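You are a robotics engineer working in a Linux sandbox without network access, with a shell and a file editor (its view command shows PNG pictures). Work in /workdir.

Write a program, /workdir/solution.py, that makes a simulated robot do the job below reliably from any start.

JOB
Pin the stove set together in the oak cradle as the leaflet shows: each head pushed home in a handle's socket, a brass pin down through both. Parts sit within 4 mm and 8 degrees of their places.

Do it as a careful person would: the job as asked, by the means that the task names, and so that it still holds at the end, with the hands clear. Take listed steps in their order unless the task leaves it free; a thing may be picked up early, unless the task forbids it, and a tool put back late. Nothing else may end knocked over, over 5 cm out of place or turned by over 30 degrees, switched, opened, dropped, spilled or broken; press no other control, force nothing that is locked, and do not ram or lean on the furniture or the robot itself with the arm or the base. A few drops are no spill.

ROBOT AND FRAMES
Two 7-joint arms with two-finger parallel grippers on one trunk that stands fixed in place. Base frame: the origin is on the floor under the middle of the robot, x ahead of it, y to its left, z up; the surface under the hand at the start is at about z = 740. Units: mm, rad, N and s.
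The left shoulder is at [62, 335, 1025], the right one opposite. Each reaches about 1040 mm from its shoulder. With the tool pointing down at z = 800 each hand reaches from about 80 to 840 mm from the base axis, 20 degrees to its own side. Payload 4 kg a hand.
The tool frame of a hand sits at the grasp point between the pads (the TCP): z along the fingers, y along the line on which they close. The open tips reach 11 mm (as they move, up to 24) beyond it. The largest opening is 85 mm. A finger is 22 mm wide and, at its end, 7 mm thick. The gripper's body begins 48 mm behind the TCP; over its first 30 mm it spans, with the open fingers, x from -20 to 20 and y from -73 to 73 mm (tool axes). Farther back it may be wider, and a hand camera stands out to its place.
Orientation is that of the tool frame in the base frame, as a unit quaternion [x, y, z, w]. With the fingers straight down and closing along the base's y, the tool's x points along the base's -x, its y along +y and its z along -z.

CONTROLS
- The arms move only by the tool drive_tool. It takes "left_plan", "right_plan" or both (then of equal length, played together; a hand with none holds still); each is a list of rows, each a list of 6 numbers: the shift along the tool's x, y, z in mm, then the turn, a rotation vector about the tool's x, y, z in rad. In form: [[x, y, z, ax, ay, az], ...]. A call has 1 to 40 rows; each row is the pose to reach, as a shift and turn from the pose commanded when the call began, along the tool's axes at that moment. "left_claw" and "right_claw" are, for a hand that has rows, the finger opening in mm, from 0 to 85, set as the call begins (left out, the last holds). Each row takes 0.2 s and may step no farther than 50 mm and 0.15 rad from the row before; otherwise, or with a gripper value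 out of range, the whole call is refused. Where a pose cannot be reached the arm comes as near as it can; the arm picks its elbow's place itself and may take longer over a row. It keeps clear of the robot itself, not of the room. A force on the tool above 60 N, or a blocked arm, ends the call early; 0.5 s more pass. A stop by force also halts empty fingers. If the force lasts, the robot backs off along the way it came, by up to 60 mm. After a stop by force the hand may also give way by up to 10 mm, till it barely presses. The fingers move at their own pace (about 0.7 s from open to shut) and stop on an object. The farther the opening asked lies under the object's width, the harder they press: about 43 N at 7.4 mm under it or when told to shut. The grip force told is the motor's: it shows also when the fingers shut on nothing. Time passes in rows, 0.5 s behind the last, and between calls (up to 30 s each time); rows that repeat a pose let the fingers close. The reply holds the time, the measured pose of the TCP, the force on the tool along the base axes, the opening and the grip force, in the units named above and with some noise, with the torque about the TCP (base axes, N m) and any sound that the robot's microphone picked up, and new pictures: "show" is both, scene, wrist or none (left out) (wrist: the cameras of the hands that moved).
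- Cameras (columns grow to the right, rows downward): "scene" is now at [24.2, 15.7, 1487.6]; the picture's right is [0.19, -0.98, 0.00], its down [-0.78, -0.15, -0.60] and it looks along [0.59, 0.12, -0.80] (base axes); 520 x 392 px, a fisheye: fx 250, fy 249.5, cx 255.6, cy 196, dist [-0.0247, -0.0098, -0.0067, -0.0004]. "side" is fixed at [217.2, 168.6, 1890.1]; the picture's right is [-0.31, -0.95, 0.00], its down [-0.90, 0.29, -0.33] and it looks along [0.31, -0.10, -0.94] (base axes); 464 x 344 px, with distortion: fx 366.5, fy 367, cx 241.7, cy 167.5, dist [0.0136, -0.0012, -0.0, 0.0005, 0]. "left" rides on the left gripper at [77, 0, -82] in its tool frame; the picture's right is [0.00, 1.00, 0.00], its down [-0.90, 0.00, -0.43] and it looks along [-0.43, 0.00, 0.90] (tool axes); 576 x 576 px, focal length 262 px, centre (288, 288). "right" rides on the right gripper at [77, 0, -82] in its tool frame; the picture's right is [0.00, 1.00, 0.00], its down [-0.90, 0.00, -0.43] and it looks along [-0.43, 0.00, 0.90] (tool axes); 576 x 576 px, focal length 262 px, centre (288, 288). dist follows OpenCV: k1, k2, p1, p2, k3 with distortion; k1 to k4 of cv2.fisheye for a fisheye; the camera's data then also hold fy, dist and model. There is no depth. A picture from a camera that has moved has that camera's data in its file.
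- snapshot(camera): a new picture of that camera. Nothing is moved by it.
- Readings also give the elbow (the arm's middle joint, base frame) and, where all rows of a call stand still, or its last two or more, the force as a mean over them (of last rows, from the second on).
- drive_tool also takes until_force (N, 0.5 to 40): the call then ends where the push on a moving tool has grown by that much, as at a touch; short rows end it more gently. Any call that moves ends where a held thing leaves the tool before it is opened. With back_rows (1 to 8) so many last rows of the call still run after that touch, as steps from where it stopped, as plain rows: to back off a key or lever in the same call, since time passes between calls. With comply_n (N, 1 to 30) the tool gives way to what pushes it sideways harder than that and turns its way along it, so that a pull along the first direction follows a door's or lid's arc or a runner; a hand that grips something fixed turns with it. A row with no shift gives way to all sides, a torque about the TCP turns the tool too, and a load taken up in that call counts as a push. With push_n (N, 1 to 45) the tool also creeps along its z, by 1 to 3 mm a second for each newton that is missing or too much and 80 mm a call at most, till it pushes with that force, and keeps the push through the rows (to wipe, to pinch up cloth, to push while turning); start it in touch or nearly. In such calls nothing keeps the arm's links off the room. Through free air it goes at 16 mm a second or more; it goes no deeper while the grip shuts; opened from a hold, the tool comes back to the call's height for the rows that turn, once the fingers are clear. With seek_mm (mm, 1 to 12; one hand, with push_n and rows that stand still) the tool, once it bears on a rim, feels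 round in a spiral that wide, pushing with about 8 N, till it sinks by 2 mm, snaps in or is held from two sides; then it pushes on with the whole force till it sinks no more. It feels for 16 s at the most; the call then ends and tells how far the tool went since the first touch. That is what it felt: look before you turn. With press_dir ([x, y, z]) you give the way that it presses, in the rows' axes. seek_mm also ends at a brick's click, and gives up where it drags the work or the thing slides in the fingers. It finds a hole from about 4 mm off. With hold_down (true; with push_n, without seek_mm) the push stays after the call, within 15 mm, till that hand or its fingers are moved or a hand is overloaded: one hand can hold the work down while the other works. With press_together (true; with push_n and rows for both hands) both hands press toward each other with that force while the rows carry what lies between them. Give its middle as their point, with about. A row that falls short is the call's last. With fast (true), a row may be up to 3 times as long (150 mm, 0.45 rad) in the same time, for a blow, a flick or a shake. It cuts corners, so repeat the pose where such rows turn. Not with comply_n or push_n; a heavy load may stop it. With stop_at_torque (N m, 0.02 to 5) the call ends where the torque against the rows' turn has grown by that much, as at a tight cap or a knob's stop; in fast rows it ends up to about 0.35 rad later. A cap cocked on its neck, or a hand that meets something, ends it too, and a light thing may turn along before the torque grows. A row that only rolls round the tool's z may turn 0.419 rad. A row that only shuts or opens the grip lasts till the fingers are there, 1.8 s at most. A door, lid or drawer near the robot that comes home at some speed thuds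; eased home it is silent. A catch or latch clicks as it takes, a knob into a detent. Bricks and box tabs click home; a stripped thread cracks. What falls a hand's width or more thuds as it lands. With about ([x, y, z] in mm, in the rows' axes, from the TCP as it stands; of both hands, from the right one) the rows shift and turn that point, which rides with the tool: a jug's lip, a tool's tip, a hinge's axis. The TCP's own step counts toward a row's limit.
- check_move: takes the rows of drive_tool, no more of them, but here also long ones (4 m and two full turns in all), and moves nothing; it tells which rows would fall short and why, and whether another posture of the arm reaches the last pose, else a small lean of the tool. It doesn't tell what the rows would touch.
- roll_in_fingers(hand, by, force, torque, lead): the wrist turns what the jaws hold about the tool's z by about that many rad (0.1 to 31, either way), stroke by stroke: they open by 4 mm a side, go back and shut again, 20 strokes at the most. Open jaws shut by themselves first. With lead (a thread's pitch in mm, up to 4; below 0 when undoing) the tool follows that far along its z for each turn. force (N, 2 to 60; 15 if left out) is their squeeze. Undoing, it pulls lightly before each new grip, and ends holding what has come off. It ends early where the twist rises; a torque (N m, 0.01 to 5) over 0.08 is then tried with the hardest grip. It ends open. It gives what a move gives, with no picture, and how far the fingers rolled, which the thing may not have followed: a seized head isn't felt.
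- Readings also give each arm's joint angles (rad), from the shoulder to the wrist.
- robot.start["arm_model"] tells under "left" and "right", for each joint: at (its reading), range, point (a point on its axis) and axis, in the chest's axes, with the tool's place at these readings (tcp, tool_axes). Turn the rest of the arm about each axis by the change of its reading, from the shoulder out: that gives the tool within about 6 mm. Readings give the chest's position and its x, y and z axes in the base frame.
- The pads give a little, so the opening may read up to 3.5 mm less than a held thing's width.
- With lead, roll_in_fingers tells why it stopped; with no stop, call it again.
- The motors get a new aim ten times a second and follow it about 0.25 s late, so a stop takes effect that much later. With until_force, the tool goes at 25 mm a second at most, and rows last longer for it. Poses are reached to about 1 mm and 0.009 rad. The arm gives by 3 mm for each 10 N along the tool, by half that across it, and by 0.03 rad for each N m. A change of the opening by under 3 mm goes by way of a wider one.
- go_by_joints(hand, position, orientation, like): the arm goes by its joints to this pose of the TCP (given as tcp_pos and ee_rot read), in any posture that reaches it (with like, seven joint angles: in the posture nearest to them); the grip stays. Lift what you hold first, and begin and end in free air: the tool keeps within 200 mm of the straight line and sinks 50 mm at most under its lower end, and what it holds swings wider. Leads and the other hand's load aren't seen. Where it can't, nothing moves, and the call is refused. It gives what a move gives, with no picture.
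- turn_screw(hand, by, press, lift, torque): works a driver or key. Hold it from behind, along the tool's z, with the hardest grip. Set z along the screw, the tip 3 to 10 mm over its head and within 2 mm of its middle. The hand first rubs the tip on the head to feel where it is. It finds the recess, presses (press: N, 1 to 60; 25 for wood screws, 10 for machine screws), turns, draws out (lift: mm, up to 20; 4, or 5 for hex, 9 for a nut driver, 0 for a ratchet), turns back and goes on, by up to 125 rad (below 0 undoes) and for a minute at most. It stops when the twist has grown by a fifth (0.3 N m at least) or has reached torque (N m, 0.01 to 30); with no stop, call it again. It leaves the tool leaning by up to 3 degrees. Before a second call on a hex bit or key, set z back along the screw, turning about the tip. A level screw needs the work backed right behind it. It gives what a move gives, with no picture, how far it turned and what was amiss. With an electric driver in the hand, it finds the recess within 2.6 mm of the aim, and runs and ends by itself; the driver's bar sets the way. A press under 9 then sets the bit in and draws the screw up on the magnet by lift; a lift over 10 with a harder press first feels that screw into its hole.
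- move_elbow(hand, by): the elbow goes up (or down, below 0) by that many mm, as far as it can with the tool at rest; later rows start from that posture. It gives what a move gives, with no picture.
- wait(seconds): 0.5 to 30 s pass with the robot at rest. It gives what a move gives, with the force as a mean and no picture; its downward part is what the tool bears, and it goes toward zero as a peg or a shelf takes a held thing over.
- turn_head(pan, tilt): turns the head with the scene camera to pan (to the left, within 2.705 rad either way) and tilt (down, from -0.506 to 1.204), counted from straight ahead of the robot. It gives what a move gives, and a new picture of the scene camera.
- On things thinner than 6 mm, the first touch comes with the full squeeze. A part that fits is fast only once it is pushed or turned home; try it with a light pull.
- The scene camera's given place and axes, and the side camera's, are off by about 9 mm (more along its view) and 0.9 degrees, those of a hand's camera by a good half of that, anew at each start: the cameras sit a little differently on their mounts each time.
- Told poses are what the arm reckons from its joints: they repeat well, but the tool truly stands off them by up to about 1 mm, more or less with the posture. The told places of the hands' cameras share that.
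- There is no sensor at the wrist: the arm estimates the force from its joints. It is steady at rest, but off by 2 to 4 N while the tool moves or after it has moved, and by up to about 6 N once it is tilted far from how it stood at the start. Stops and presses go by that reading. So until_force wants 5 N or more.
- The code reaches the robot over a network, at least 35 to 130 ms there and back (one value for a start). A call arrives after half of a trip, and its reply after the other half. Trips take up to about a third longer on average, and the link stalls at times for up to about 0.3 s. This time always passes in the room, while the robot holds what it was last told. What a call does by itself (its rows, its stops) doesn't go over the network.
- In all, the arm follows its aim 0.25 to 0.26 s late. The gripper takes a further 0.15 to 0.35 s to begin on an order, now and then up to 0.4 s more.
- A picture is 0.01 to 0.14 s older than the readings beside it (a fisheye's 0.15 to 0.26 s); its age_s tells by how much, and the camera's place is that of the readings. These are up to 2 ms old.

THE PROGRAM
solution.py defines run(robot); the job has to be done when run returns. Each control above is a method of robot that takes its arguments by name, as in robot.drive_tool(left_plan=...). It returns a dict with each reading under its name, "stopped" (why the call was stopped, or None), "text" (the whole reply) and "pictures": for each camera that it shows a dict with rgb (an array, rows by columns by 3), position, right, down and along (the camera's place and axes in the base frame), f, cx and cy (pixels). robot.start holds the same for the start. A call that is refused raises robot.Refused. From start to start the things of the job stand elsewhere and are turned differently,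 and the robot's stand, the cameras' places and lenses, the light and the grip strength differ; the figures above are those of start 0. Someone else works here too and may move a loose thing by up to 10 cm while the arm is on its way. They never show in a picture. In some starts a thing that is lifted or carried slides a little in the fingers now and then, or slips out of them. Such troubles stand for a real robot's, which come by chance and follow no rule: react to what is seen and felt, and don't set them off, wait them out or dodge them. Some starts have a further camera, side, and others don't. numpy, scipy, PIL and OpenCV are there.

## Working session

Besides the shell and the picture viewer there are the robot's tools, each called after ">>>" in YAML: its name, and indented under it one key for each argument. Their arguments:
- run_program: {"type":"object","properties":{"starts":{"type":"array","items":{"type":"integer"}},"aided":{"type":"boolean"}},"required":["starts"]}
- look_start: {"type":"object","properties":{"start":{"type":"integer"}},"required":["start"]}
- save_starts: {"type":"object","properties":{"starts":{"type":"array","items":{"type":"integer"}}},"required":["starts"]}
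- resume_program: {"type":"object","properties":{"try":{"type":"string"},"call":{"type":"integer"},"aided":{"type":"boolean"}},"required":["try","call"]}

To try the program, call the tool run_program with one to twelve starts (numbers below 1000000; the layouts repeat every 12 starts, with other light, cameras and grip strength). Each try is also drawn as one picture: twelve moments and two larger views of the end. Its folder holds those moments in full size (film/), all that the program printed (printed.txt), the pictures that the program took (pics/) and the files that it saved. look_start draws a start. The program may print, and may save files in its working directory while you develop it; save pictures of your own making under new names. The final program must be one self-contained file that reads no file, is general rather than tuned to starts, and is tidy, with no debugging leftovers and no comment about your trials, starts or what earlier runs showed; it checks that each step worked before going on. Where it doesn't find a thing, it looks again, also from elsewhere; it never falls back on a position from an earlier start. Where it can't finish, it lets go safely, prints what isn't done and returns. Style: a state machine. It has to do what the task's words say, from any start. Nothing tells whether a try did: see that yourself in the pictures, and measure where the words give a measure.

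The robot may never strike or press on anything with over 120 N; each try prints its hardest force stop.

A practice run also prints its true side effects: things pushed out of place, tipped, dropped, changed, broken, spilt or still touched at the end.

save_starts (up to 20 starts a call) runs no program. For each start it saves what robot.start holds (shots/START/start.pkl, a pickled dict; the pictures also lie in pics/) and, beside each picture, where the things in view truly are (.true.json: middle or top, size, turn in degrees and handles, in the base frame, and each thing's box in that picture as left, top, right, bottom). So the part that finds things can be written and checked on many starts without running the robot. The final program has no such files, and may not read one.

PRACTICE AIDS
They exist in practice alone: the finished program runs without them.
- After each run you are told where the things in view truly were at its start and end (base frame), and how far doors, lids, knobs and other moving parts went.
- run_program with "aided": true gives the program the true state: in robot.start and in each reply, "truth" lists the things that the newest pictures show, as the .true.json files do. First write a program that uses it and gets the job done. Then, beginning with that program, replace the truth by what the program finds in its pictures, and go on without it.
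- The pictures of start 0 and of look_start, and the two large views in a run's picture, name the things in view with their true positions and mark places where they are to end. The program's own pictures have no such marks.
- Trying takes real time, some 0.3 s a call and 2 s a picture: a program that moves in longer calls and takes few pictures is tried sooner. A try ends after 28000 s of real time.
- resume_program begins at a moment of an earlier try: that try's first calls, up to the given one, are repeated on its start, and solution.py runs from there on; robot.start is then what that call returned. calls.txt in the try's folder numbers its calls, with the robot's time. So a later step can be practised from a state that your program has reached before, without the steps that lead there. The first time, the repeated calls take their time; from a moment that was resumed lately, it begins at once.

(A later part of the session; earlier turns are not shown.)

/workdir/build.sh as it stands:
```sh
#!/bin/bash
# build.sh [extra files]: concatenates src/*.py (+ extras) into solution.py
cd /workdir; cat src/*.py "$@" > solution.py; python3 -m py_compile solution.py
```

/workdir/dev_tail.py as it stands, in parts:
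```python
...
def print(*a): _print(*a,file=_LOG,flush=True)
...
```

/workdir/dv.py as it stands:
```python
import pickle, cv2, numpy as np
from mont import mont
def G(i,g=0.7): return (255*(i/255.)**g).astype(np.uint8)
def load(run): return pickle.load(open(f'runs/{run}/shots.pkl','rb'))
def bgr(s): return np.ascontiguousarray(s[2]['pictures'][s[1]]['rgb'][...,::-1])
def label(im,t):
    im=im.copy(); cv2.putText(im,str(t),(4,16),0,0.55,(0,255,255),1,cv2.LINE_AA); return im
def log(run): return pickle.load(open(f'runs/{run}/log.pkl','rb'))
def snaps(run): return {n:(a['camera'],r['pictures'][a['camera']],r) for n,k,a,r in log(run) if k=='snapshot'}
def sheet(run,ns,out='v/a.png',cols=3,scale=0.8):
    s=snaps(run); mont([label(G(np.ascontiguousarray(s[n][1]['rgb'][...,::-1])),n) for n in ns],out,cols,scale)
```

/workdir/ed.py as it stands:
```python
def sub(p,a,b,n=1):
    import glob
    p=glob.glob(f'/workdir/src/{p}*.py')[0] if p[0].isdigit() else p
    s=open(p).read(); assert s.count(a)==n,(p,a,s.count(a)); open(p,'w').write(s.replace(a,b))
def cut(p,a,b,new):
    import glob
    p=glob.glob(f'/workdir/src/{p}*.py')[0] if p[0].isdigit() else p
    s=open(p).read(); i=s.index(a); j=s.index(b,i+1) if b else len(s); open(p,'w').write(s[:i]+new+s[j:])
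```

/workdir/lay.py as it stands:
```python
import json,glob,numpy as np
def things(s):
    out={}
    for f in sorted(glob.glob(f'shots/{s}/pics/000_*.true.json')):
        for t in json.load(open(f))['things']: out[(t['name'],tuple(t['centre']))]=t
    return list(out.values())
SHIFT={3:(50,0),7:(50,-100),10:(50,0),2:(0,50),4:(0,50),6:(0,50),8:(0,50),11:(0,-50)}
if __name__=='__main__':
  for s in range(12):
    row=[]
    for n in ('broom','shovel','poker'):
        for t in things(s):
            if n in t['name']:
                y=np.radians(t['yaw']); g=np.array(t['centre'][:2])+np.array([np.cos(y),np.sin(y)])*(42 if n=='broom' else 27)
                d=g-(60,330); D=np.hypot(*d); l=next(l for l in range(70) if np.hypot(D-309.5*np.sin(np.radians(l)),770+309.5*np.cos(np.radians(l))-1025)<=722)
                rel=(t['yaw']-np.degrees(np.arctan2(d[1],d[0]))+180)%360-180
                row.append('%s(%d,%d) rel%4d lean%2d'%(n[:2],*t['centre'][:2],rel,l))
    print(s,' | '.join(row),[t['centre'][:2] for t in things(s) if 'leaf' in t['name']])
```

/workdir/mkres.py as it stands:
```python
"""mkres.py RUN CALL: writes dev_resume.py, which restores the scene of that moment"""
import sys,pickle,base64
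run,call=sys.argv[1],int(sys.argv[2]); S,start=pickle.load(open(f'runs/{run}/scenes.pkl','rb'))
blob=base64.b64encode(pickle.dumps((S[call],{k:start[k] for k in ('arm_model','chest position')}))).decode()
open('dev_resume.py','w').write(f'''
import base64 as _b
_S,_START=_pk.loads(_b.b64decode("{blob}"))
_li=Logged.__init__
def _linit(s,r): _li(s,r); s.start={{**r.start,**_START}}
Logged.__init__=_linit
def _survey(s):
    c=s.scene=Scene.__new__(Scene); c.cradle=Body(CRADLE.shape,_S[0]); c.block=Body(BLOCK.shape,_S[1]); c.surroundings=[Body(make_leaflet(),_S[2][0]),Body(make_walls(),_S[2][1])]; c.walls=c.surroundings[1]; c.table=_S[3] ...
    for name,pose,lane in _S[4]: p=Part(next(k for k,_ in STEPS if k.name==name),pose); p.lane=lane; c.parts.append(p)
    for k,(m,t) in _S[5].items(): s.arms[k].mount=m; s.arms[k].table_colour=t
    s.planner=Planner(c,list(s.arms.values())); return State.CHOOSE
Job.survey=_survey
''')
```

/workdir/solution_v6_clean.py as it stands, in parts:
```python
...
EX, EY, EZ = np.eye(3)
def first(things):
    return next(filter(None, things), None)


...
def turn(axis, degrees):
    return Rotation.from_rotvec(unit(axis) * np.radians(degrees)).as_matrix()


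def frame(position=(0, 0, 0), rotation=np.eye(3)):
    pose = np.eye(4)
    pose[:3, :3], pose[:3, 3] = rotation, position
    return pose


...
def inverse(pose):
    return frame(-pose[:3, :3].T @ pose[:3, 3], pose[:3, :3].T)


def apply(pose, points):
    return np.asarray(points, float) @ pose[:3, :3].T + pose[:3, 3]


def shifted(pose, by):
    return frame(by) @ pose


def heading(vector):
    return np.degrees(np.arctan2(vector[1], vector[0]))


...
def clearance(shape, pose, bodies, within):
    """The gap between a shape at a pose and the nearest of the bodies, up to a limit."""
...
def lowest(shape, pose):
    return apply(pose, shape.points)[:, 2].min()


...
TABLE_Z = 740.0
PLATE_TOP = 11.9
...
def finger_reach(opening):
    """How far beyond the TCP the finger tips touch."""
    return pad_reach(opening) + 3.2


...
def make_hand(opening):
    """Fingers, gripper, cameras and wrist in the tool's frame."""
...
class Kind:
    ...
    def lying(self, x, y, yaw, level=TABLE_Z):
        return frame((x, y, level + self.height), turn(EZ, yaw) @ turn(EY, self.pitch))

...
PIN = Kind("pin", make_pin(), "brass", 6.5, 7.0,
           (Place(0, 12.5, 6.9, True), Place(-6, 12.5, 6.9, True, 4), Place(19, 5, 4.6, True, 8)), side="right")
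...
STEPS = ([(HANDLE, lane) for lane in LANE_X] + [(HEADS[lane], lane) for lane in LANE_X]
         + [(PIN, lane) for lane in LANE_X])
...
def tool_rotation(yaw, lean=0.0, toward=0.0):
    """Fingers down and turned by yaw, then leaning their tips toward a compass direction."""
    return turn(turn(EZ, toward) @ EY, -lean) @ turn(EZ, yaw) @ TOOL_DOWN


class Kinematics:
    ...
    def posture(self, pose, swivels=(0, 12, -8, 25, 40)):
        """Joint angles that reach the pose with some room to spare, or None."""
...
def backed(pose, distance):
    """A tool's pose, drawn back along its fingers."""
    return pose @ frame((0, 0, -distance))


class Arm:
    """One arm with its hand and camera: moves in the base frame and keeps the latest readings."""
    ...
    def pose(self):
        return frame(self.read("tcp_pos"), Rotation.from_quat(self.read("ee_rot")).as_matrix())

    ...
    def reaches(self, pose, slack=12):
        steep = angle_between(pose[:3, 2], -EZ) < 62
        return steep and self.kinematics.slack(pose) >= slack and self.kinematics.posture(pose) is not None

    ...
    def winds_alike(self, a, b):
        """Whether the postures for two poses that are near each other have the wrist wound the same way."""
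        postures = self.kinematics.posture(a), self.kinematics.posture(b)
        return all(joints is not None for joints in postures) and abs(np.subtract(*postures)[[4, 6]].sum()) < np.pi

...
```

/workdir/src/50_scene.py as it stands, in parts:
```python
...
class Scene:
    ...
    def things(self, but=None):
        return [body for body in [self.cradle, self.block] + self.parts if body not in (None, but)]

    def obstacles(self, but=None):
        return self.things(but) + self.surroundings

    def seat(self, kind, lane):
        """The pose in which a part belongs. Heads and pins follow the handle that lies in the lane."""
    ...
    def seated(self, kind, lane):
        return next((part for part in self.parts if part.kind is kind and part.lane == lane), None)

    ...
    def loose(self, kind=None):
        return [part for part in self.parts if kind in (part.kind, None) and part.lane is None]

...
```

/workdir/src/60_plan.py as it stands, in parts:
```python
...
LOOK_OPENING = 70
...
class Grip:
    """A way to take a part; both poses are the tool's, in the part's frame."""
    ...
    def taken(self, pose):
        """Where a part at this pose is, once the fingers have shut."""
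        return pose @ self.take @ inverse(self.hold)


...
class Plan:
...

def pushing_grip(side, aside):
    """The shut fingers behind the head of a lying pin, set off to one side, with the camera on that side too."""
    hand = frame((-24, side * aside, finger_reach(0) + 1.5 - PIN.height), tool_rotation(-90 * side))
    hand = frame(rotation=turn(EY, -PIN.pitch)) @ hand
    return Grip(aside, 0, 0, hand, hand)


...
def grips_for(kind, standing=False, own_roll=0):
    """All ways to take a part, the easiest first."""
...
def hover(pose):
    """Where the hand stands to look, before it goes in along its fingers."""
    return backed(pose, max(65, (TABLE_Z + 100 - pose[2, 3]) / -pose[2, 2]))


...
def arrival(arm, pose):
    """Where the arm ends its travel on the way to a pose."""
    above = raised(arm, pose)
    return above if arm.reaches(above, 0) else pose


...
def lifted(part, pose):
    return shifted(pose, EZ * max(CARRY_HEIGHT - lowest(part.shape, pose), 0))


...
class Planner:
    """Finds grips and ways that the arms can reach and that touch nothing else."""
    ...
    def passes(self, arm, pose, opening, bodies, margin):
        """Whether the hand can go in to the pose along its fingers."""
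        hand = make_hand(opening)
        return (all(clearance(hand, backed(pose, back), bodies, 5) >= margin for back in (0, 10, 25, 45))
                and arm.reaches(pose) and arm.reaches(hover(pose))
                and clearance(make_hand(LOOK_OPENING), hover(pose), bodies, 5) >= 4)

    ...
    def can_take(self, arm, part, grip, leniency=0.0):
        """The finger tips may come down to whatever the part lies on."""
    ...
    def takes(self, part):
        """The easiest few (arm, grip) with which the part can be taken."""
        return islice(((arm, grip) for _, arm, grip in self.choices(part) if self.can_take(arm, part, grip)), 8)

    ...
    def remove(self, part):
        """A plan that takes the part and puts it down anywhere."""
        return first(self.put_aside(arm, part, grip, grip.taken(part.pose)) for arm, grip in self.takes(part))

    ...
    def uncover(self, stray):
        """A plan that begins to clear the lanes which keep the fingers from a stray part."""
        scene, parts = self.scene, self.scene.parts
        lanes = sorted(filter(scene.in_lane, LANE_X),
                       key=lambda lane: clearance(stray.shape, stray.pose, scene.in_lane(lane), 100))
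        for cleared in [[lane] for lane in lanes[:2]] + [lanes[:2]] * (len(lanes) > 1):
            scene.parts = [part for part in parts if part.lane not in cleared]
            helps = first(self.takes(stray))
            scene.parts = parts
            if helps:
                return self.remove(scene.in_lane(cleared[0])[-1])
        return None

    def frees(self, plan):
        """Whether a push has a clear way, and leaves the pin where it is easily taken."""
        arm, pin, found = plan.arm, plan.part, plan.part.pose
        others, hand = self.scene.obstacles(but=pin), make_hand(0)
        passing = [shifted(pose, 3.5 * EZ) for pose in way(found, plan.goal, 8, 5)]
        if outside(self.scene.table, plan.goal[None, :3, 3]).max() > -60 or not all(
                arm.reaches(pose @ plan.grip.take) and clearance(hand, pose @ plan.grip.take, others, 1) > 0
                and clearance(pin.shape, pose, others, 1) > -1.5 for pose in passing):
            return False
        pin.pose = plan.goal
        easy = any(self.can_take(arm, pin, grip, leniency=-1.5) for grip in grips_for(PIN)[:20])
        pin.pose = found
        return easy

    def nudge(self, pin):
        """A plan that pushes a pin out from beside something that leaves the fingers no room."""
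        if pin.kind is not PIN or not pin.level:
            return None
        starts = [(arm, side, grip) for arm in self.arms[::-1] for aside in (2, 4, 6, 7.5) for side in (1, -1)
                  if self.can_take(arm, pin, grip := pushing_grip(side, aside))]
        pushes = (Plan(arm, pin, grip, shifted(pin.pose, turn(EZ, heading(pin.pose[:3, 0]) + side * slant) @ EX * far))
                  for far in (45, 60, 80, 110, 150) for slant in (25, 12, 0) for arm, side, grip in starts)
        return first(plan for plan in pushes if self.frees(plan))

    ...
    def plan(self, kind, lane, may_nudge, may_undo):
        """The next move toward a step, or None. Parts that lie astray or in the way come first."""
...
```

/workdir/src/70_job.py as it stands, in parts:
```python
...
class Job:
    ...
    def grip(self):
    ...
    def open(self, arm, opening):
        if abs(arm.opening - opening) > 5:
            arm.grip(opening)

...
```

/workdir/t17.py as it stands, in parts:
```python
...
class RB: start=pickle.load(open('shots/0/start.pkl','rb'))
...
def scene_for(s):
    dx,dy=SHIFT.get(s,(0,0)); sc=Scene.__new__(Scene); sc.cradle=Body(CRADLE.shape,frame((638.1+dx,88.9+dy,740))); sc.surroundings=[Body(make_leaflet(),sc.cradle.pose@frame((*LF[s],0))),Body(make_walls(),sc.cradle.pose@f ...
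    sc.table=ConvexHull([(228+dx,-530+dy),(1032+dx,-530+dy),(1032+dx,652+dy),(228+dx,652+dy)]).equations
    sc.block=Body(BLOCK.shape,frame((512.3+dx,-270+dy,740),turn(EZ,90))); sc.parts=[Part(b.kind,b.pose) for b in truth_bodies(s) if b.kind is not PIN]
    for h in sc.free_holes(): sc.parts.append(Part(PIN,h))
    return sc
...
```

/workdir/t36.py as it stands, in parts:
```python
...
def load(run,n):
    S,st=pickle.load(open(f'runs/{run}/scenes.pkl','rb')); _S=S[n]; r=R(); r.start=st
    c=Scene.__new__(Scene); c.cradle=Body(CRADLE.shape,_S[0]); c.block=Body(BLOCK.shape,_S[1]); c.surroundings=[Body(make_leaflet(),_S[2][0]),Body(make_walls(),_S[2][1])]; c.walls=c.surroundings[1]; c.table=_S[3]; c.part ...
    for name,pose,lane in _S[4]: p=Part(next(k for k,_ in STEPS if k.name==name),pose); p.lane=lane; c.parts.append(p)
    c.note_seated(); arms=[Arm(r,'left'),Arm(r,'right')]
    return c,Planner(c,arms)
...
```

```bash
cd /workdir && cat t17.py | cut -c1-220 | head -30; cat > t41.py <<'EOF'
from t17 import *
import sys
from multiprocessing import Pool
arms=[Arm(RB,'left'),Arm(RB,'right')]
def case(c):
    s,name,base,x,y,yaw,level=c
    sc=scene_for(s); P=Planner(sc,arms)
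    for kind,lane in STEPS[:-1]:
        q=sc.loose(kind)[0]; q.pose=sc.seat(kind,lane); q.lane=lane
    pin=sc.loose(PIN)[0]; B=(sc.block if base=='b' else sc.cradle).pose
    p=apply(B,(x,y,0)); pin.pose=PIN.lying(p[0],p[1],heading(B[:3,0])+yaw,TABLE_Z+level)
    t=time.time(); pl=P.plan(PIN,'poker',True,True)
    if not pl: out='NONE'
    elif pl.grip.width==0:
        d=(inverse(pin.pose)@pl.goal)[:2,3]; out='%s nudge %s aside %.1f m%s'%(pl.arm.side[0],d.round().tolist(),pl.grip.cost,P.margin)
    else: out='%s %s %s w%.0f m%s'%(pl.arm.side[0],pl.part.kind.name,pl.lane,pl.grip.width,P.margin)
    return '%d %s (%g,%g,%g) %s %.0fs'%(s,name,x,y,yaw,out,time.time()-t)
C=[]
for s in (8,7):
    C+=[(s,'block','b',x,y,yaw,0) for x,y,yaw in ((0,20.5,0),(-50,20.5,0),(30,-20.5,180),(0,-24,0),(0,27,0),(0,22,8),(-20,21,-4))]
    C+=[(s,'edge','c',x,y,yaw,0) for x,y,yaw in ((-120,0,90),(0,-226,0),(0,-226,180),(154,-50,90),(0,153,0),(-124,-100,-90))]
    C+=[(s,'plate','c',x,y,yaw,PLATE_TOP) for x,y,yaw in ((-41,-20,90),(33,-20,90),(-30,-100,90),(-75,-120,-90),(10,-90,90),(-10,-28,0),(-51,0,-90))]
if __name__=='__main__':
    with Pool(4) as p:
        for l in p.imap(case,C): print(l,flush=True)
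EOF
nproc; ./build.sh; OMP_NUM_THREADS=1 timeout 560 python3 t41.py
```

```text
from core import *
from lay import SHIFT
import time,sys
class RB: start=pickle.load(open('shots/0/start.pkl','rb'))
LF=[(198,-29),(195,-40),(192,-35),(192,-4),(185,12),(198,-29),(199,-28),(171,-24),(172,0),(198,-30),(182,-7),(186,-44)]
def scene_for(s):
    dx,dy=SHIFT.get(s,(0,0)); sc=Scene.__new__(Scene); sc.cradle=Body(CRADLE.shape,frame((638.1+dx,88.9+dy,740))); sc.surroundings=[Body(make_leaflet(),sc.cradle.pose@frame((*LF[s],0))),Body(make_walls(),sc.cradle.pose@f
    sc.table=ConvexHull([(228+dx,-530+dy),(1032+dx,-530+dy),(1032+dx,652+dy),(228+dx,652+dy)]).equations
    sc.block=Body(BLOCK.shape,frame((512.3+dx,-270+dy,740),turn(EZ,90))); sc.parts=[Part(b.kind,b.pose) for b in truth_bodies(s) if b.kind is not PIN]
    for h in sc.free_holes(): sc.parts.append(Part(PIN,h))
    return sc
def desc(p):
    g=p.grip; T=p.part.pose@g.take; D=p.goal@g.hold; z=g.hold[:3,2]
    return '%s%s c%.1f x%.0f p%.0f r%.0f sw%.0f o%d t%.0f/%.0f s%.0f/%.0f'%(p.arm.side[0],'' if p.lane else '*STAGE(%d,%d,%d)'%(*p.goal[:2,3],heading(p.goal[:3,0])),p.cost,(g.hold@frame((0,0,16)))[0,3],np.degrees(np.arcs
if __name__=='__main__':
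  arms=[Arm(RB,'left'),Arm(RB,'right')]
  for s in range(12):
    sc=scene_for(s); P=Planner(sc,arms); print(s,len(sc.parts))
    for kind,lane in STEPS:
        for k in range(3):
            t=time.time(); p=P.plan(kind,lane)
            if not p: print('   ',kind.name[:3],lane,'NONE %.1fs'%(time.time()-t)); break
            if kind in (HANDLE,BROOM,PIN) and lane=='broom' or p.cost>1 and kind is not PIN or time.time()-t>2 or not p.lane: print('   ',p.part.kind.name[:3],lane,desc(p),'%.1fs'%(time.time()-t))
            p.part.pose=sc.seat(kind,lane) if p.lane else p.goal; p.part.lane=p.lane
            if p.lane: break
        if not p or not p.lane: q=sc.loose(kind)[0]; q.pose=sc.seat(kind,lane); q.lane=lane
2
8 block (0,20.5,0) NONE 47s
8 block (-50,20.5,0) NONE 45s
8 block (30,-20.5,180) NONE 68s
8 block (0,-24,0) NONE 66s
8 block (0,27,0) NONE 55s
8 block (0,22,8) NONE 44s
8 block (-20,21,-4) NONE 43s
8 edge (-120,0,90) NONE 62s
8 edge (0,-226,0) NONE 60s
8 edge (0,-226,180) NONE 54s
8 edge (154,-50,90) NONE 11s
8 edge (0,153,0) NONE 27s
8 edge (-124,-100,-90) l pin None w12 m1 24s
8 plate (-41,-20,90) NONE 254s
8 plate (33,-20,90) NONE 204s
8 plate (-30,-100,90) r pin None w5 m2.5 17s
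8 plate (-75,-120,-90) l poker head None w11 m1 44s
8 plate (10,-90,90) r pin None w12 m1 31s
8 plate (-10,-28,0) NONE 186s
8 plate (-51,0,-90) NONE 303s
7 block (0,20.5,0) NONE 80s
7 block (-50,20.5,0) NONE 59s
7 block (30,-20.5,180) NONE 88s
7 block (0,-24,0) NONE 80s
7 block (0,27,0) NONE 90s
7 block (0,22,8) NONE 41s
7 block (-20,21,-4) NONE 51s
```

```bash
cd /workdir && cat core.py | head -8 | cut -c1-200; cat > t42.py <<'EOF'
from t17 import *
arms=[Arm(RB,'left'),Arm(RB,'right')]
sc=scene_for(8); P=Planner(sc,arms); P.margin=1
for kind,lane in STEPS[:-1]:
    q=sc.loose(kind)[0]; q.pose=sc.seat(kind,lane); q.lane=lane
pin=sc.loose(PIN)[0]; B=sc.block.pose
p=apply(B,(0,20.5,0)); pin.pose=PIN.lying(p[0],p[1],heading(B[:3,0]),TABLE_Z)
print(pin.level)
for side in (1,-1):
  for aside in (4,6,7.5):
    g=pushing_grip(side,aside); T=pin.pose@g.take
    print(side,aside,[P.can_take(a,pin,g) for a in arms],round(lowest(make_hand(0),T),1),round(clearance(make_hand(0),shifted(T,3.5*EZ),[pin],5),1),round(clearance(make_hand(0),shifted(T,3.5*EZ),[sc.block],5),1),[a.reaches(T) for a in arms],[None if a.kinematics.posture(T) is None else round(a.kinematics.posture(T)[6],2) for a in arms])
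g=pushing_grip(1,7.5)
for far in (45,80,150):
    pl=Plan(arms[1],pin,g,shifted(pin.pose,turn(EZ,heading(pin.pose[:3,0])+25)@EX*far)); t=time.time(); print(far,P.frees(pl),time.time()-t)
print([(round(g.cost,1),g.opening) for g in grips_for(PIN)[:20]],len(grips_for(PIN)))
EOF
python3 t42.py
```

```text
"""dev: loads the sources and gives helpers"""
import glob
from dv import *
for _f in sorted(glob.glob('/workdir/src/*.py')): exec(compile(open(_f).read(),_f,'exec'))
class FA:
    def __init__(s,side,six=None):
        s.side=side; s.mount=CAMERA_IN_TOOL@(twist(np.array(six)) if six is not None else np.eye(4))
def arms0():
740.0
1 4 [False, False] 741.5 4.6 -0.0 [True, True] [np.float64(2.21), np.float64(2.94)]
1 6 [False, False] 741.5 4.6 2.0 [True, True] [np.float64(2.21), np.float64(2.94)]
1 7.5 [False, False] 741.5 4.6 3.5 [True, True] [np.float64(2.21), np.float64(2.94)]
-1 4 [False, False] 741.5 4.6 -8.0 [True, True] [np.float64(-0.92), np.float64(-0.19)]
-1 6 [False, False] 741.5 4.6 -10.0 [np.False_, True] [np.float64(-0.92), np.float64(-0.19)]
-1 7.5 [False, False] 741.5 4.6 -11.5 [np.False_, True] [np.float64(-0.92), np.float64(-0.19)]
45 False 0.8347830772399902
80 False 0.0792534351348877
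150 False 0.0958092212677002
[(0.0, 30), (1.0, 30), (1.0, 30), (1.5, 30), (1.5, 30), (2.0, 22), (2.0, 30), (2.0, 30), (2.5, 30), (2.5, 30), (2.5, 30), (2.5, 30), (3.0, 22), (3.0, 22), (3.0, 30), (3.0, 30), (3.0, 30), (3.0, 30), (3.5, 22), (3.5, 30)] 2558
```

```bash
cd /workdir && cat >> t42.py <<'EOF'
print('---')
for side,aside in ((1,7.5),(-1,7.5)):
    g=pushing_grip(side,aside); T=shifted(pin.pose@g.take,3.5*EZ); a=arms[1]
    print(side,[[round(clearance(make_hand(0),backed(T,b),[o],5),1) for b in (0,10,25,45)] for o in (sc.block,pin,sc.cradle)],P.passes(a,T,0,sc.obstacles(),1),P.can_take(a,pin,g), a.reaches(hover(T)), clearance(make_hand(LOOK_OPENING), hover(T), sc.obstacles(), 5))
EOF
python3 t42.py | sed -n '/---/,$p'; grep -n -A16 "def can_take" src/60*.py
```

```text
---
1 [[np.float64(3.5), np.float64(3.5), np.float64(3.5), 5], [np.float64(4.6), 5, 5, 5], [5, 5, 5, 5]] True False True 5
-1 [[np.float64(-11.5), np.float64(-11.5), np.float64(0.0), 5], [np.float64(4.6), 5, 5, 5], [5, 5, 5, 5]] False False True 5
173:    def can_take(self, arm, part, grip, leniency=0.0):
174-        """The finger tips may come down to whatever the part lies on."""
175-        pose, taken = part.pose @ grip.take, grip.taken(part.pose)
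176-        above, others = lifted(part, taken) @ grip.hold, self.scene.things(but=part)
177-        margin = self.margin - leniency
178-        if not (lowest(make_hand(grip.opening), pose) > TABLE_Z - 1 - leniency and arm.reaches(pose)
179-                and self.passes(arm, shifted(pose, 3.5 * EZ), grip.opening, self.scene.obstacles(), margin)
180-                and arm.reaches(above) and abs(arm.kinematics.posture(above)[6]) < ROLL_LIMIT
181-                and arm.winds_alike(arrival(arm, hover(pose)), above)):
182-            return False
183-        before, after = (clearance(part.shape, shifted(at, 3 * EZ), others, 1) for at in (part.pose, taken))
184-        between_fingers = clearance(make_hand(0), backed(shifted(pose, 3.5 * EZ), 3), others, 1)
185-        return (after > before - 2 and between_fingers > -0.5 - leniency
186-                and sum(np.less(gap(pose, tried), (6, 12)).all() for tried in self.tried) < 2
187-                and not (part.stray and self.margin > 0 and self.way_out(part, grip, taken) is None))
188-
189-    def can_put(self, arm, part, grip, goal, lane, margin=0.3):
```

```bash
cd /workdir && pgrep -af "t41" | head; python3 t42.py | cut -c1-150 | head -10; grep -n -B1 -A22 "def distance" src/20*.py
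```

```text
740.0
1 4 [False, False] 741.5 4.6 -0.0 [True, True] [np.float64(2.21), np.float64(2.94)]
1 6 [False, False] 741.5 4.6 2.0 [True, True] [np.float64(2.21), np.float64(2.94)]
1 7.5 [False, False] 741.5 4.6 3.5 [True, True] [np.float64(2.21), np.float64(2.94)]
-1 4 [False, False] 741.5 4.6 -8.0 [True, True] [np.float64(-0.92), np.float64(-0.19)]
-1 6 [False, False] 741.5 4.6 -10.0 [np.False_, True] [np.float64(-0.92), np.float64(-0.19)]
-1 7.5 [False, False] 741.5 4.6 -11.5 [np.False_, True] [np.float64(-0.92), np.float64(-0.19)]
45 False 0.7828397750854492
80 False 0.07438898086547852
150 False 0.08949041366577148
108-
109:    def distance(self, points, within):
110-        """How near the nearest of the points comes, up to a limit; below 0 if it is inside."""
111-        low, high = self.bounds
112-        points = points[((points > low - within) & (points < high + within)).all(axis=1)]
113-        if not len(points):
114-            return within
115-        planes, firsts = np.vstack(self.planes), np.cumsum([0] + [len(p) for p in self.planes[:-1]])
116-        heights = points @ planes[:, :3].T + planes[:, 3]
117-        return np.maximum.reduceat(heights, firsts, axis=1).min()
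118-
119-
120-def clearance(shape, pose, bodies, within):
121-    """The gap between a shape at a pose and the nearest of the bodies, up to a limit."""
122-    nearest = within
123-    for body in bodies:
124-        relative = inverse(pose) @ body.pose
125-        nearest = min(nearest, shape.distance(apply(relative, body.shape.points), within),
126-                      body.shape.distance(apply(inverse(relative), shape.points), within))
127-    return nearest
128-
129-
130-def lowest(shape, pose):
131-    return apply(pose, shape.points)[:, 2].min()
```

```bash
cd /workdir && head -8 t42.py > t43.py && cat >> t43.py <<'EOF'
for side,aside in ((-1,6),(-1,7.5),(1,6),(1,7.5)):
  for a in arms:
    g=pushing_grip(side,aside); T=pin.pose@g.take; ab=lifted(pin,g.taken(pin.pose))@g.hold
    print(side,aside,a.side,'take',P.can_take(a,pin,g),'passes',P.passes(a,shifted(T,3.5*EZ),0,sc.obstacles(),1),'roll',np.round(a.kinematics.posture(ab)[6],2),'winds',a.winds_alike(arrival(a,hover(T)),ab),
      'between',np.round(clearance(make_hand(0),backed(shifted(T,3.5*EZ),3),sc.things(but=pin),1),1),'stray',pin.stray)
EOF
sed -n 7,9p t43.py; python3 t43.py
```

```text
p=apply(B,(0,20.5,0)); pin.pose=PIN.lying(p[0],p[1],heading(B[:3,0]),TABLE_Z)
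print(pin.level)
for side,aside in ((-1,6),(-1,7.5),(1,6),(1,7.5)):
740.0Traceback (most recent call last):
  File "/workdir/t43.py", line 12, in <module>
    print(side,aside,a.side,'take',P.can_take(a,pin,g),'passes',P.passes(a,shifted(T,3.5*EZ),0,sc.obstacles(),1),'roll',np.round(a.kinematics.posture(ab)[6],2),'winds',a.winds_alike(arrival(a,hover(T)),ab),
                                                                                                                                 ~~~~~~~~~~~~~~~~~~~~~~~~^^^
TypeError: 'NoneType' object is not subscriptable
```

```bash
cd /workdir && sed -i 's/np.round(a.kinematics.posture(ab)\[6\],2)/(lambda j: j if j is None else round(float(j[6]),2))(a.kinematics.posture(ab))/' t43.py && python3 t43.py; sed -n 9,12p t42.py | cut -c1-420
```

```text
740.0
-1 6 left take False passes False roll None winds False between -10.0 stray False
-1 6 right take False passes False roll -0.19 winds True between -10.0 stray False
-1 7.5 left take False passes False roll None winds False between -11.5 stray False
-1 7.5 right take False passes False roll -0.19 winds True between -11.5 stray False
1 6 left take False passes False roll 2.21 winds True between 1 stray False
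1 6 right take False passes True roll 2.94 winds True between 1 stray False
1 7.5 left take False passes False roll 2.21 winds True between 1 stray False
1 7.5 right take False passes True roll 2.94 winds True between 1 stray False
for side in (1,-1):
  for aside in (4,6,7.5):
    g=pushing_grip(side,aside); T=pin.pose@g.take
    print(side,aside,[P.can_take(a,pin,g) for a in arms],round(lowest(make_hand(0),T),1),round(clearance(make_hand(0),shifted(T,3.5*EZ),[pin],5),1),round(clearance(make_hand(0),shifted(T,3.5*EZ),[sc.block],5),1),[a.reaches(T) for a in arms],[None if a.kinematics.posture(T) is None else round(a.kinematics.posture(T)[6],2) for a in arms])
```

```bash
cd /workdir && head -8 t42.py > t44.py && cat >> t44.py <<'EOF'
for side in (1,-1):
  for aside in (4,6,7.5):
    g=pushing_grip(side,aside); T=pin.pose@g.take
    r=[P.can_take(a,pin,g) for a in arms]
    r2=[P.can_take(a,pin,g) for a in arms]
    print(side,aside,'take',r,r2,'passes',[P.passes(a,shifted(T,3.5*EZ),0,sc.obstacles(),1) for a in arms],'reach',[a.reaches(T) for a in arms])
EOF
python3 t44.py; echo; python3 t42.py 2>&1 | sed -n 5,7p | cat -A | cut -c1-160
```

```text
740.0
1 4 take [False, False] [False, False] passes [False, False] reach [True, True]
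1 6 take [False, False] [False, False] passes [np.False_, True] reach [True, True]
1 7.5 take [False, False] [False, False] passes [np.False_, True] reach [True, True]
-1 4 take [False, False] [False, False] passes [False, False] reach [True, True]
-1 6 take [False, False] [False, False] passes [False, False] reach [np.False_, True]
-1 7.5 take [False, False] [False, False] passes [False, False] reach [np.False_, True]

-1 4 [False, False] 741.5 4.6 -8.0 [True, True] [np.float64(-0.92), np.float64(-0.19)]$
-1 6 [False, False] 741.5 4.6 -10.0 [np.False_, True] [np.float64(-0.92), np.float64(-0.19)]$
-1 7.5 [False, False] 741.5 4.6 -11.5 [np.False_, True] [np.float64(-0.92), np.float64(-0.19)]$
```

```bash
cd /workdir && cat > /tmp/edit2.py <<'EOF'
from ed import *
sub('60','''def pushing_grip(side, aside):
    """The shut fingers behind the head of a lying pin, set off to one side, with the camera on that side too."""
    hand = frame((-24, side * aside, finger_reach(0) + 1.5 - PIN.height), tool_rotation(-90 * side))
    hand = frame(rotation=turn(EY, -PIN.pitch)) @ hand
    return Grip(aside, 0, 0, hand, hand)
''','''def pushing_grip(aside, yaw):
    """The shut fingers behind the head of a lying pin, set off to one side; the back of one faces it."""
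    hand = frame((-24, aside, finger_reach(0) + 1.5 - PIN.height), tool_rotation(yaw))
    hand = frame(rotation=turn(EY, -PIN.pitch)) @ hand
    return Grip(0, 0, 0, hand, hand)
''')
sub('60','''self.can_take(arm, pin, grip, leniency=-1.5) for grip in grips_for(PIN)[:20])''','''self.can_take(arm, pin, grip) for grip in grips_for(PIN)[:20])''')
sub('60','''        starts = [(arm, side, grip) for arm in self.arms[::-1] for aside in (2, 4, 6, 7.5) for side in (1, -1)
                  if self.can_take(arm, pin, grip := pushing_grip(side, aside))]
''','''        starts = [(arm, side, grip) for yaw, aside, side, arm in product((-90, 90), (2, 4, 6, 7.5), (1, -1), self.arms)
                  if self.can_take(arm, pin, grip := pushing_grip(side * aside, side * yaw))]
''')
EOF
PYTHONPATH=. python3 /tmp/edit2.py && sed -i 's/Pool(4)/Pool(2)/; s/pl.grip.cost,P.margin/(frame(rotation=turn(EY,7))@pl.grip.take)[1,3],P.margin/; s/for s in (8,7):/for s in (8,):/' t41.py && OMP_NUM_THREADS=1 timeout 570 python3 t41.py
```

```text
8 block (0,20.5,0) r nudge [54.0, 25.0] aside 6.0 m1 15s
8 block (-50,20.5,0) r nudge [54.0, 25.0] aside 6.0 m1 14s
8 block (30,-20.5,180) r nudge [54.0, 25.0] aside 6.0 m1 14s
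8 block (0,-24,0) r nudge [40.0, -19.0] aside -2.0 m1 12s
8 block (0,27,0) l nudge [40.0, 19.0] aside 7.5 m1 13s
8 block (0,22,8) r nudge [40.0, 19.0] aside 7.5 m-1.5 25s
8 block (-20,21,-4) r nudge [54.0, 25.0] aside 4.0 m1 12s
8 edge (-120,0,90) NONE 35s
8 edge (0,-226,0) r nudge [40.0, -19.0] aside -6.0 m1 12s
8 edge (0,-226,180) r nudge [54.0, 25.0] aside 6.0 m1 12s
8 edge (154,-50,90) NONE 6s
8 edge (0,153,0) NONE 17s
8 edge (-124,-100,-90) l pin None w12 m1 16s
8 plate (-41,-20,90) l nudge [60.0, 0.0] aside 2.0 m1 28s
8 plate (33,-20,90) l nudge [54.0, -25.0] aside -2.0 m1 22s
8 plate (-30,-100,90) r pin None w5 m2.5 19s
8 plate (-75,-120,-90) l poker head None w11 m1 39s
8 plate (10,-90,90) r pin None w12 m1 26s
8 plate (-10,-28,0) NONE 104s
8 plate (-51,0,-90) l nudge [60.0, 0.0] aside 6.0 m1 32s
```

```bash
cd /workdir && head -5 t42.py > t45.py && cat >> t45.py <<'EOF'
pin=sc.loose(PIN)[0]; B=sc.cradle.pose
p=apply(B,(-120,0,0)); pin.pose=PIN.lying(p[0],p[1],90,TABLE_Z)
for yaw in (-90,90):
  for a in arms:
    g=pushing_grip(7.5,yaw); T=pin.pose@g.take; ab=lifted(pin,pin.pose)@g.hold; U=shifted(T,3.5*EZ)
    print(yaw,a.side,'take',P.can_take(a,pin,g),'passes',P.passes(a,U,0,sc.obstacles(),1),'roll',(lambda j: j if j is None else round(float(j[6]),2))(a.kinematics.posture(ab)),'winds',a.winds_alike(arrival(a,hover(T)),ab),
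      [round(float(clearance(make_hand(0),U,[o],5)),1) for o in sc.obstacles()], [P.frees(Plan(a,pin,g,shifted(pin.pose,turn(EZ,115)@EX*f))) for f in (45,80)])
EOF
python3 t45.py
```

```text
-90 left take False passes False roll 2.7 winds True [-1.0, 5.0, 5.0, 5.0, 5.0, 5.0, 5.0, 5.0, 5.0, 5.0, 4.6, 5.0, 5.0] [False, True]
-90 right take False passes False roll 2.36 winds True [-1.0, 5.0, 5.0, 5.0, 5.0, 5.0, 5.0, 5.0, 5.0, 5.0, 4.6, 5.0, 5.0] [False, True]
90 left take False passes False roll -0.45 winds True [-1.0, 5.0, 5.0, 5.0, 5.0, 5.0, 5.0, 5.0, 5.0, 5.0, 4.6, 5.0, 5.0] [False, True]
90 right take False passes False roll -0.78 winds True [-1.0, 5.0, 5.0, 5.0, 5.0, 5.0, 5.0, 5.0, 5.0, 5.0, 4.6, 5.0, 5.0] [False, True]
```

```bash
cd /workdir && cat > /tmp/edit3.py <<'EOF'
from ed import *
sub('60','''def pushing_grip(aside, yaw):
    """The shut fingers behind the head of a lying pin, set off to one side; the back of one faces it."""
    hand = frame((-24, aside, finger_reach(0) + 1.5 - PIN.height), tool_rotation(yaw))
    hand = frame(rotation=turn(EY, -PIN.pitch)) @ hand
    return Grip(0, 0, 0, hand, hand)
''','''def pushing_grip(side, camera_side, lean, swivel, aside):
    """The back of the shut fingers behind the head of a lying pin, set off and leaning to its free side."""
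    height = 1.5 + 11 * np.sin(np.radians(lean)) - PIN.height
    tips = frame((-24, side * aside, height), tool_rotation(side * camera_side, lean, -side * 90))
    hand = frame(rotation=turn(EY, -PIN.pitch) @ turn(EZ, side * swivel)) @ backed(tips, finger_reach(0))
    return Grip(0, 0, 0, hand, hand)
''')
sub('60','''        starts = [(arm, side, grip) for yaw, aside, side, arm in product((-90, 90), (2, 4, 6, 7.5), (1, -1), self.arms)
                  if self.can_take(arm, pin, grip := pushing_grip(side * aside, side * yaw))]
        pushes = (Plan(arm, pin, grip, shifted(pin.pose, turn(EZ, heading(pin.pose[:3, 0]) + side * slant) @ EX * far))
                  for far in (45, 60, 80, 110, 150) for slant in (25, 12, 0) for arm, side, grip in starts)
        return first(plan for plan in pushes if self.frees(plan))
''','''        starts = []
        for side in (1, -1):
            choices = product((-90, 90), (0, 8), (0, -8, 6, -16), (3, 5, 7), self.arms)
            starts += islice(((arm, side, grip) for *choice, arm in choices
                              if self.can_take(arm, pin, grip := pushing_grip(side, *choice))), 3)
        pushes = (Plan(arm, pin, grip, shifted(pin.pose, turn(EZ, heading(pin.pose[:3, 0]) + side * slant) @ EX * far))
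                  for far in (50, 75, 110, 150) for slant in (25, 12, 0) for arm, side, grip in starts)
        return first(plan for plan in pushes if self.frees(plan))
''')
sub('60','''            helps = first(self.takes(stray))
''','''            helps = first(self.takes(stray)) or self.nudge(stray)
''')
EOF
PYTHONPATH=. python3 /tmp/edit3.py && sed -i 's/(frame(rotation=turn(EY,7))@pl.grip.take)\[1,3\]/(frame(rotation=turn(EY,7))@pl.grip.take@frame((0,0,24)))[1,3]/' t41.py && (OMP_NUM_THREADS=1 timeout 570 python3 t41.py); ./build.sh dev_tail.py
```

```text
8 block (0,20.5,0) r nudge [45.0, 21.0] aside 8.3 m1 17s
8 block (-50,20.5,0) r nudge [45.0, 21.0] aside 9.5 m1 16s
8 block (30,-20.5,180) r nudge [45.0, 21.0] aside 7.0 m1 15s
8 block (0,-24,0) r nudge [45.0, -21.0] aside -3.0 m1 13s
8 block (0,27,0) l nudge [45.0, 21.0] aside 6.3 m1 13s
8 block (0,22,8) r nudge [45.0, 21.0] aside 9.5 m1 13s
8 block (-20,21,-4) r nudge [67.0, 32.0] aside 6.3 m1 13s
8 edge (-120,0,90) l nudge [67.0, 32.0] aside 5.0 m1 19s
8 edge (0,-226,0) r nudge [45.0, -21.0] aside -7.0 m1 12s
8 edge (0,-226,180) r nudge [45.0, 21.0] aside 7.0 m1 12s
8 edge (154,-50,90) NONE 6s
8 edge (0,153,0) NONE 15s
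8 edge (-124,-100,-90) l pin None w12 m1 14s
8 plate (-41,-20,90) l nudge [74.0, 0.0] aside 3.0 m1 18s
8 plate (33,-20,90) l nudge [73.0, -16.0] aside -3.0 m1 14s
8 plate (-30,-100,90) r pin None w5 m2.5 9s
8 plate (-75,-120,-90) l poker head None w11 m1 23s
8 plate (10,-90,90) r pin None w12 m1 16s
8 plate (-10,-28,0) r pin None w12 m1 26s
8 plate (-51,0,-90) l nudge [74.0, 0.0] aside 7.0 m1 24s
```

>>> run_program:
  starts: [92]

```text
start 92: the program ran to its end; ended at 597 s after 296 calls; force stops 0; side effects: none; picture: runs/031_start92/film.png
truly, at the start (base frame, mm): socket handle middle [698.0, -107.0, 751.0], turned 1.0 degrees; poker head middle [410.0, 448.0, 749.0], turned -114.0 degrees; brass pin middle [512.0, -176.0, 770.0], turned -90.0 degrees; socket handle middle [772.0, -182.0, 751.0], turned 4.0 degrees; shovel head middle [631.0, 465.0, 752.0], turned -92.0 degrees; brass pin middle [512.0, -219.0, 771.0], turned -90.0 degrees; socket handle middle [743.0, -278.0, 751.0], turned 10.0 degrees; stove broom head middle [859.0, 493.0, 752.0], turned 153.0 degrees; brass pin middle [513.0, -264.0, 771.0], turned -90.0 degrees
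truly, at the end (base frame, mm): socket handle middle [742.0, 44.0, 786.0], turned -90.0 degrees; poker head middle [568.0, 214.0, 785.0], turned -90.0 degrees; brass pin middle [556.0, 138.0, 788.0], turned -75.0 degrees; socket handle middle [555.0, 44.0, 786.0], turned -90.0 degrees; shovel head middle [638.0, 212.0, 785.0], turned -90.0 degrees; brass pin middle [638.0, 139.0, 788.0], turned -89.0 degrees; socket handle middle [638.0, 44.0, 786.0], turned -90.0 degrees; stove broom head middle [743.0, 214.0, 785.0], turned -91.0 degrees; brass pin middle [742.0, 138.0, 788.0], turned -64.0 degrees
['The stove set is pinned together.\n'] calls 296
```

```bash
cd /workdir && grep -v "fit#" runs/031_start92/dev.txt | tail -22 | cut -c1-170; python3 -c "
import pickle; S,_=pickle.load(open('runs/031_start92/scenes.pkl','rb')); print(sorted(S))"
```

```text
#239-239 insert>RELEASE [2.2,-0.6,-0.8,0.0,0.3,-0.1] F[-0.0, -4.0, 5.0] cpu0
#243-243 check>CHOOSE [0.2, 0.3, 0.3] cpu0
the pin sits in the broom lane
#244-243 choose>APPROACH r pin->shovel c1.5 w12 p75 r0 sw90 o30 at [512.3, -218.9, 788.4][171.8, 88.9, 81.8] cpu6
#248-251 descend>GRIP  cpu0
#252-252 grip>CARRY w13.2 cpu0
#256-260 line_up>INSERT hold [0.1,-0.5,-0.3,-0.0,1.1,1.9] drift [0.6,-0.5,-0.2,-0.0,0.2,-0.1] cpu1
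#261-261 insert>RELEASE [1.9,-0.1,-0.4,-0.1,-0.4,0.2] F[-1.0, -2.0, 2.0] cpu0
#265-265 check>CHOOSE [1.4, 0.8, 0.2] cpu1
the pin sits in the shovel lane
#266-265 choose>APPROACH r pin->poker c0.0 w12 p90 r0 sw90 o30 at [512.0, -175.9, 788.5][166.9, 88.9, 76.9] cpu3
#269-274 descend>GRIP  cpu0
#275-275 grip>CARRY w12.8 cpu0
#279-285 line_up>INSERT hold [0.5,-0.2,-0.6,-0.0,1.4,0.4] drift [0.4,-0.6,-0.0,0.1,-0.1,-0.0] cpu1
#286-286 insert>RELEASE [0.7,0.2,0.1,-0.0,0.0,-0.0] F[-2.0, 1.0, 1.0] cpu0
#290-290 check>CHOOSE [-0.1, 0.5, 0.1] cpu0
the pin sits in the poker lane
#291-290 choose>INSPECT  cpu0
#291-295 inspect>CHOOSE [2.5,0.6,1.1] [-0.9,0.3,0.3] [-0.7,0.0,0.4] [-0.3,0.2,0.5] [-0.8,0.3,0.8] [-0.5,0.8,0.5] [-0.8,0.3,0.4] [-0.9,0.7,0.5] [0.8,0.4,0.7] cpu1
#296-295 choose>FINISH  cpu0
The stove set is pinned together.
calls 296 time [597.1]
[25, 49, 73, 97, 103, 120, 141, 154, 163, 187, 211, 218, 243, 265, 290, 295]
```

```bash
cd /workdir && python3 mkres.py 031_start92 290 && cat > dev_x.py <<'EOF'

_sv=Job.survey
def _sv2(s):
    out=_sv(s); c=s.scene; c.parts.remove(c.seated(PIN,'poker')); s.last_seen=np.array([520.,-190,745]); s.tries['inspect',(PIN,'broom')]=1; return out
Job.survey=_sv2
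EOF
./build.sh dev_tail.py dev_resume.py dev_x.py
```

```text
(no output)
```

>>> resume_program:
  try: "030_start92"
  call: 279

```text
start 92: the program ran to its end; ended at 1433 s after 326 calls; force stops 0; side effects: none; picture: runs/032_start92/film.png
truly, at the start (base frame, mm): socket handle middle [698.0, -107.0, 751.0], turned 1.0 degrees; poker head middle [410.0, 448.0, 749.0], turned -114.0 degrees; brass pin middle [512.0, -176.0, 770.0], turned -90.0 degrees; socket handle middle [772.0, -182.0, 751.0], turned 4.0 degrees; shovel head middle [631.0, 465.0, 752.0], turned -92.0 degrees; brass pin middle [512.0, -219.0, 771.0], turned -90.0 degrees; socket handle middle [743.0, -278.0, 751.0], turned 10.0 degrees; stove broom head middle [859.0, 493.0, 752.0], turned 153.0 degrees; brass pin middle [513.0, -264.0, 771.0], turned -90.0 degrees
truly, at the end (base frame, mm): socket handle middle [742.0, 44.0, 786.0], turned -90.0 degrees; poker head middle [567.0, 214.0, 785.0], turned -90.0 degrees; brass pin middle [638.0, 139.0, 788.0], turned -89.0 degrees; socket handle middle [555.0, 44.0, 786.0], turned -90.0 degrees; shovel head middle [638.0, 212.0, 785.0], turned -90.0 degrees; brass pin middle [556.0, 138.0, 788.0], turned 99.0 degrees; socket handle middle [638.0, 44.0, 786.0], turned -90.0 degrees; stove broom head middle [743.0, 214.0, 785.0], turned -91.0 degrees; brass pin middle [742.0, 138.0, 788.0], turned -61.0 degrees
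['The stove set is pinned together.\n'] calls 326
```

```bash
cd /workdir && d=$(ls -d runs/032*); echo $d; grep -v "fit#" $d/dev.txt | cut -c1-190 | head -40
```

```text
runs/032_start92
SURVEY failed: ValueError('list.remove(x): x not in list')
the pin sits in the poker lane
#1-0 choose>INSPECT  cpu0
the pin in the poker lane has to be looked for again
#1-5 inspect>CHOOSE [2.6,0.9,2.1] [-1.0,0.2,0.2] [-0.9,0.6,0.5] [-0.3,0.3,0.2] [1.8,0.6,1.0] [-0.2,0.5,0.0] [-0.3,0.6,0.6] [0.4,0.6,0.6] cpu3
#6-5 choose>SEARCH  cpu0
#6-16 search>CHOOSE missing [] cpu10
#17-16 choose>APPROACH r pin->[554.5, -165.7, 746.2][91.7, 7.0, 0.2] c0.0 w0 p7 r0 sw0 o0 at [534.7, -211.6, 746.2][91.7, 7.0, 0.2] cpu17
#26-28 nudge>SEARCH  cpu0
#29-45 search>CHOOSE missing [] cpu19
#46-45 choose>APPROACH r pin->[559.7, -130.5, 744.8][93.6, 7.7, 0.4] c0.0 w0 p7 r0 sw0 o0 at [532.4, -200.3, 744.8][93.6, 7.7, 0.4] cpu7
#57-59 nudge>SEARCH  cpu0
#60-76 search>CHOOSE missing [] cpu15
#77-76 choose>APPROACH r pin->[546.2, -135.5, 745.7][99.8, 7.1, -0.0] c0.0 w0 p7 r0 sw0 o0 at [533.1, -183.8, 745.7][99.8, 7.1, -0.0] cpu11
#86-88 nudge>SEARCH  cpu0
#89-105 search>CHOOSE missing [] cpu10
#106-105 choose>APPROACH r pin->[460.0, -80.0, 746.5][90.0, 7.0, 0.0] c0.0 w5 p15 r0 sw10 o10 at [532.9, -163.8, 746.3][98.2, 6.8, -0.2] cpu14
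#111-114 descend>GRIP  cpu0
#115-115 grip>CARRY w5.2 cpu0
   STOP 116 drive_tool stopped in row 9 (right hand): the held thing left the tool; the commanded pose is now the measured one
the pin isn't in the fingers
#116-119 carry>SEARCH  cpu0
#120-135 search>CHOOSE missing [] cpu7
#136-135 choose>APPROACH l pin->[541.1, -110.8, 746.1][-177.2, 7.1, 0.3] c0.0 w0 p7 r0 sw0 o0 at [585.3, -87.5, 746.1][-177.2, 7.1, 0.3] cpu13
#146-148 nudge>SEARCH  cpu0
#149-165 search>CHOOSE missing [] cpu6
#166-165 choose>APPROACH l pin->[498.3, -109.3, 745.6][171.1, 7.2, 0.1] c0.0 w0 p7 r0 sw0 o0 at [570.3, -88.5, 745.6][171.1, 7.2, 0.1] cpu11
#175-177 nudge>SEARCH  cpu0
#178-194 search>CHOOSE missing [] cpu7
#195-194 choose>APPROACH l pin->[497.5, -97.9, 746.1][167.3, 6.9, -0.3] c0.0 w0 p7 r0 sw0 o0 at [546.4, -87.2, 746.1][167.3, 6.9, -0.3] cpu13
#204-206 nudge>SEARCH  cpu0
#207-223 search>CHOOSE missing [] cpu6
#224-223 choose>APPROACH r pin->[460.0, -80.0, 746.5][90.0, 7.0, 0.0] c0.0 w12 p-15 r0 sw36 o49 at [522.6, -86.0, 745.5][153.0, 6.9, 0.4] cpu5
#229-232 descend>GRIP  cpu1
the pin isn't in the fingers
#233-236 grip>SEARCH w70.4 cpu0
#237-253 search>CHOOSE missing [] cpu6
#254-253 choose>APPROACH r pin->[460.0, -80.0, 746.5][90.0, 7.0, 0.0] c0.0 w12 p-15 r0 sw35 o49 at [521.9, -91.0, 746.1][162.2, 6.7, 0.3] cpu3
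#259-262 descend>GRIP  cpu0
#263-263 grip>CARRY w16.0 cpu0
```

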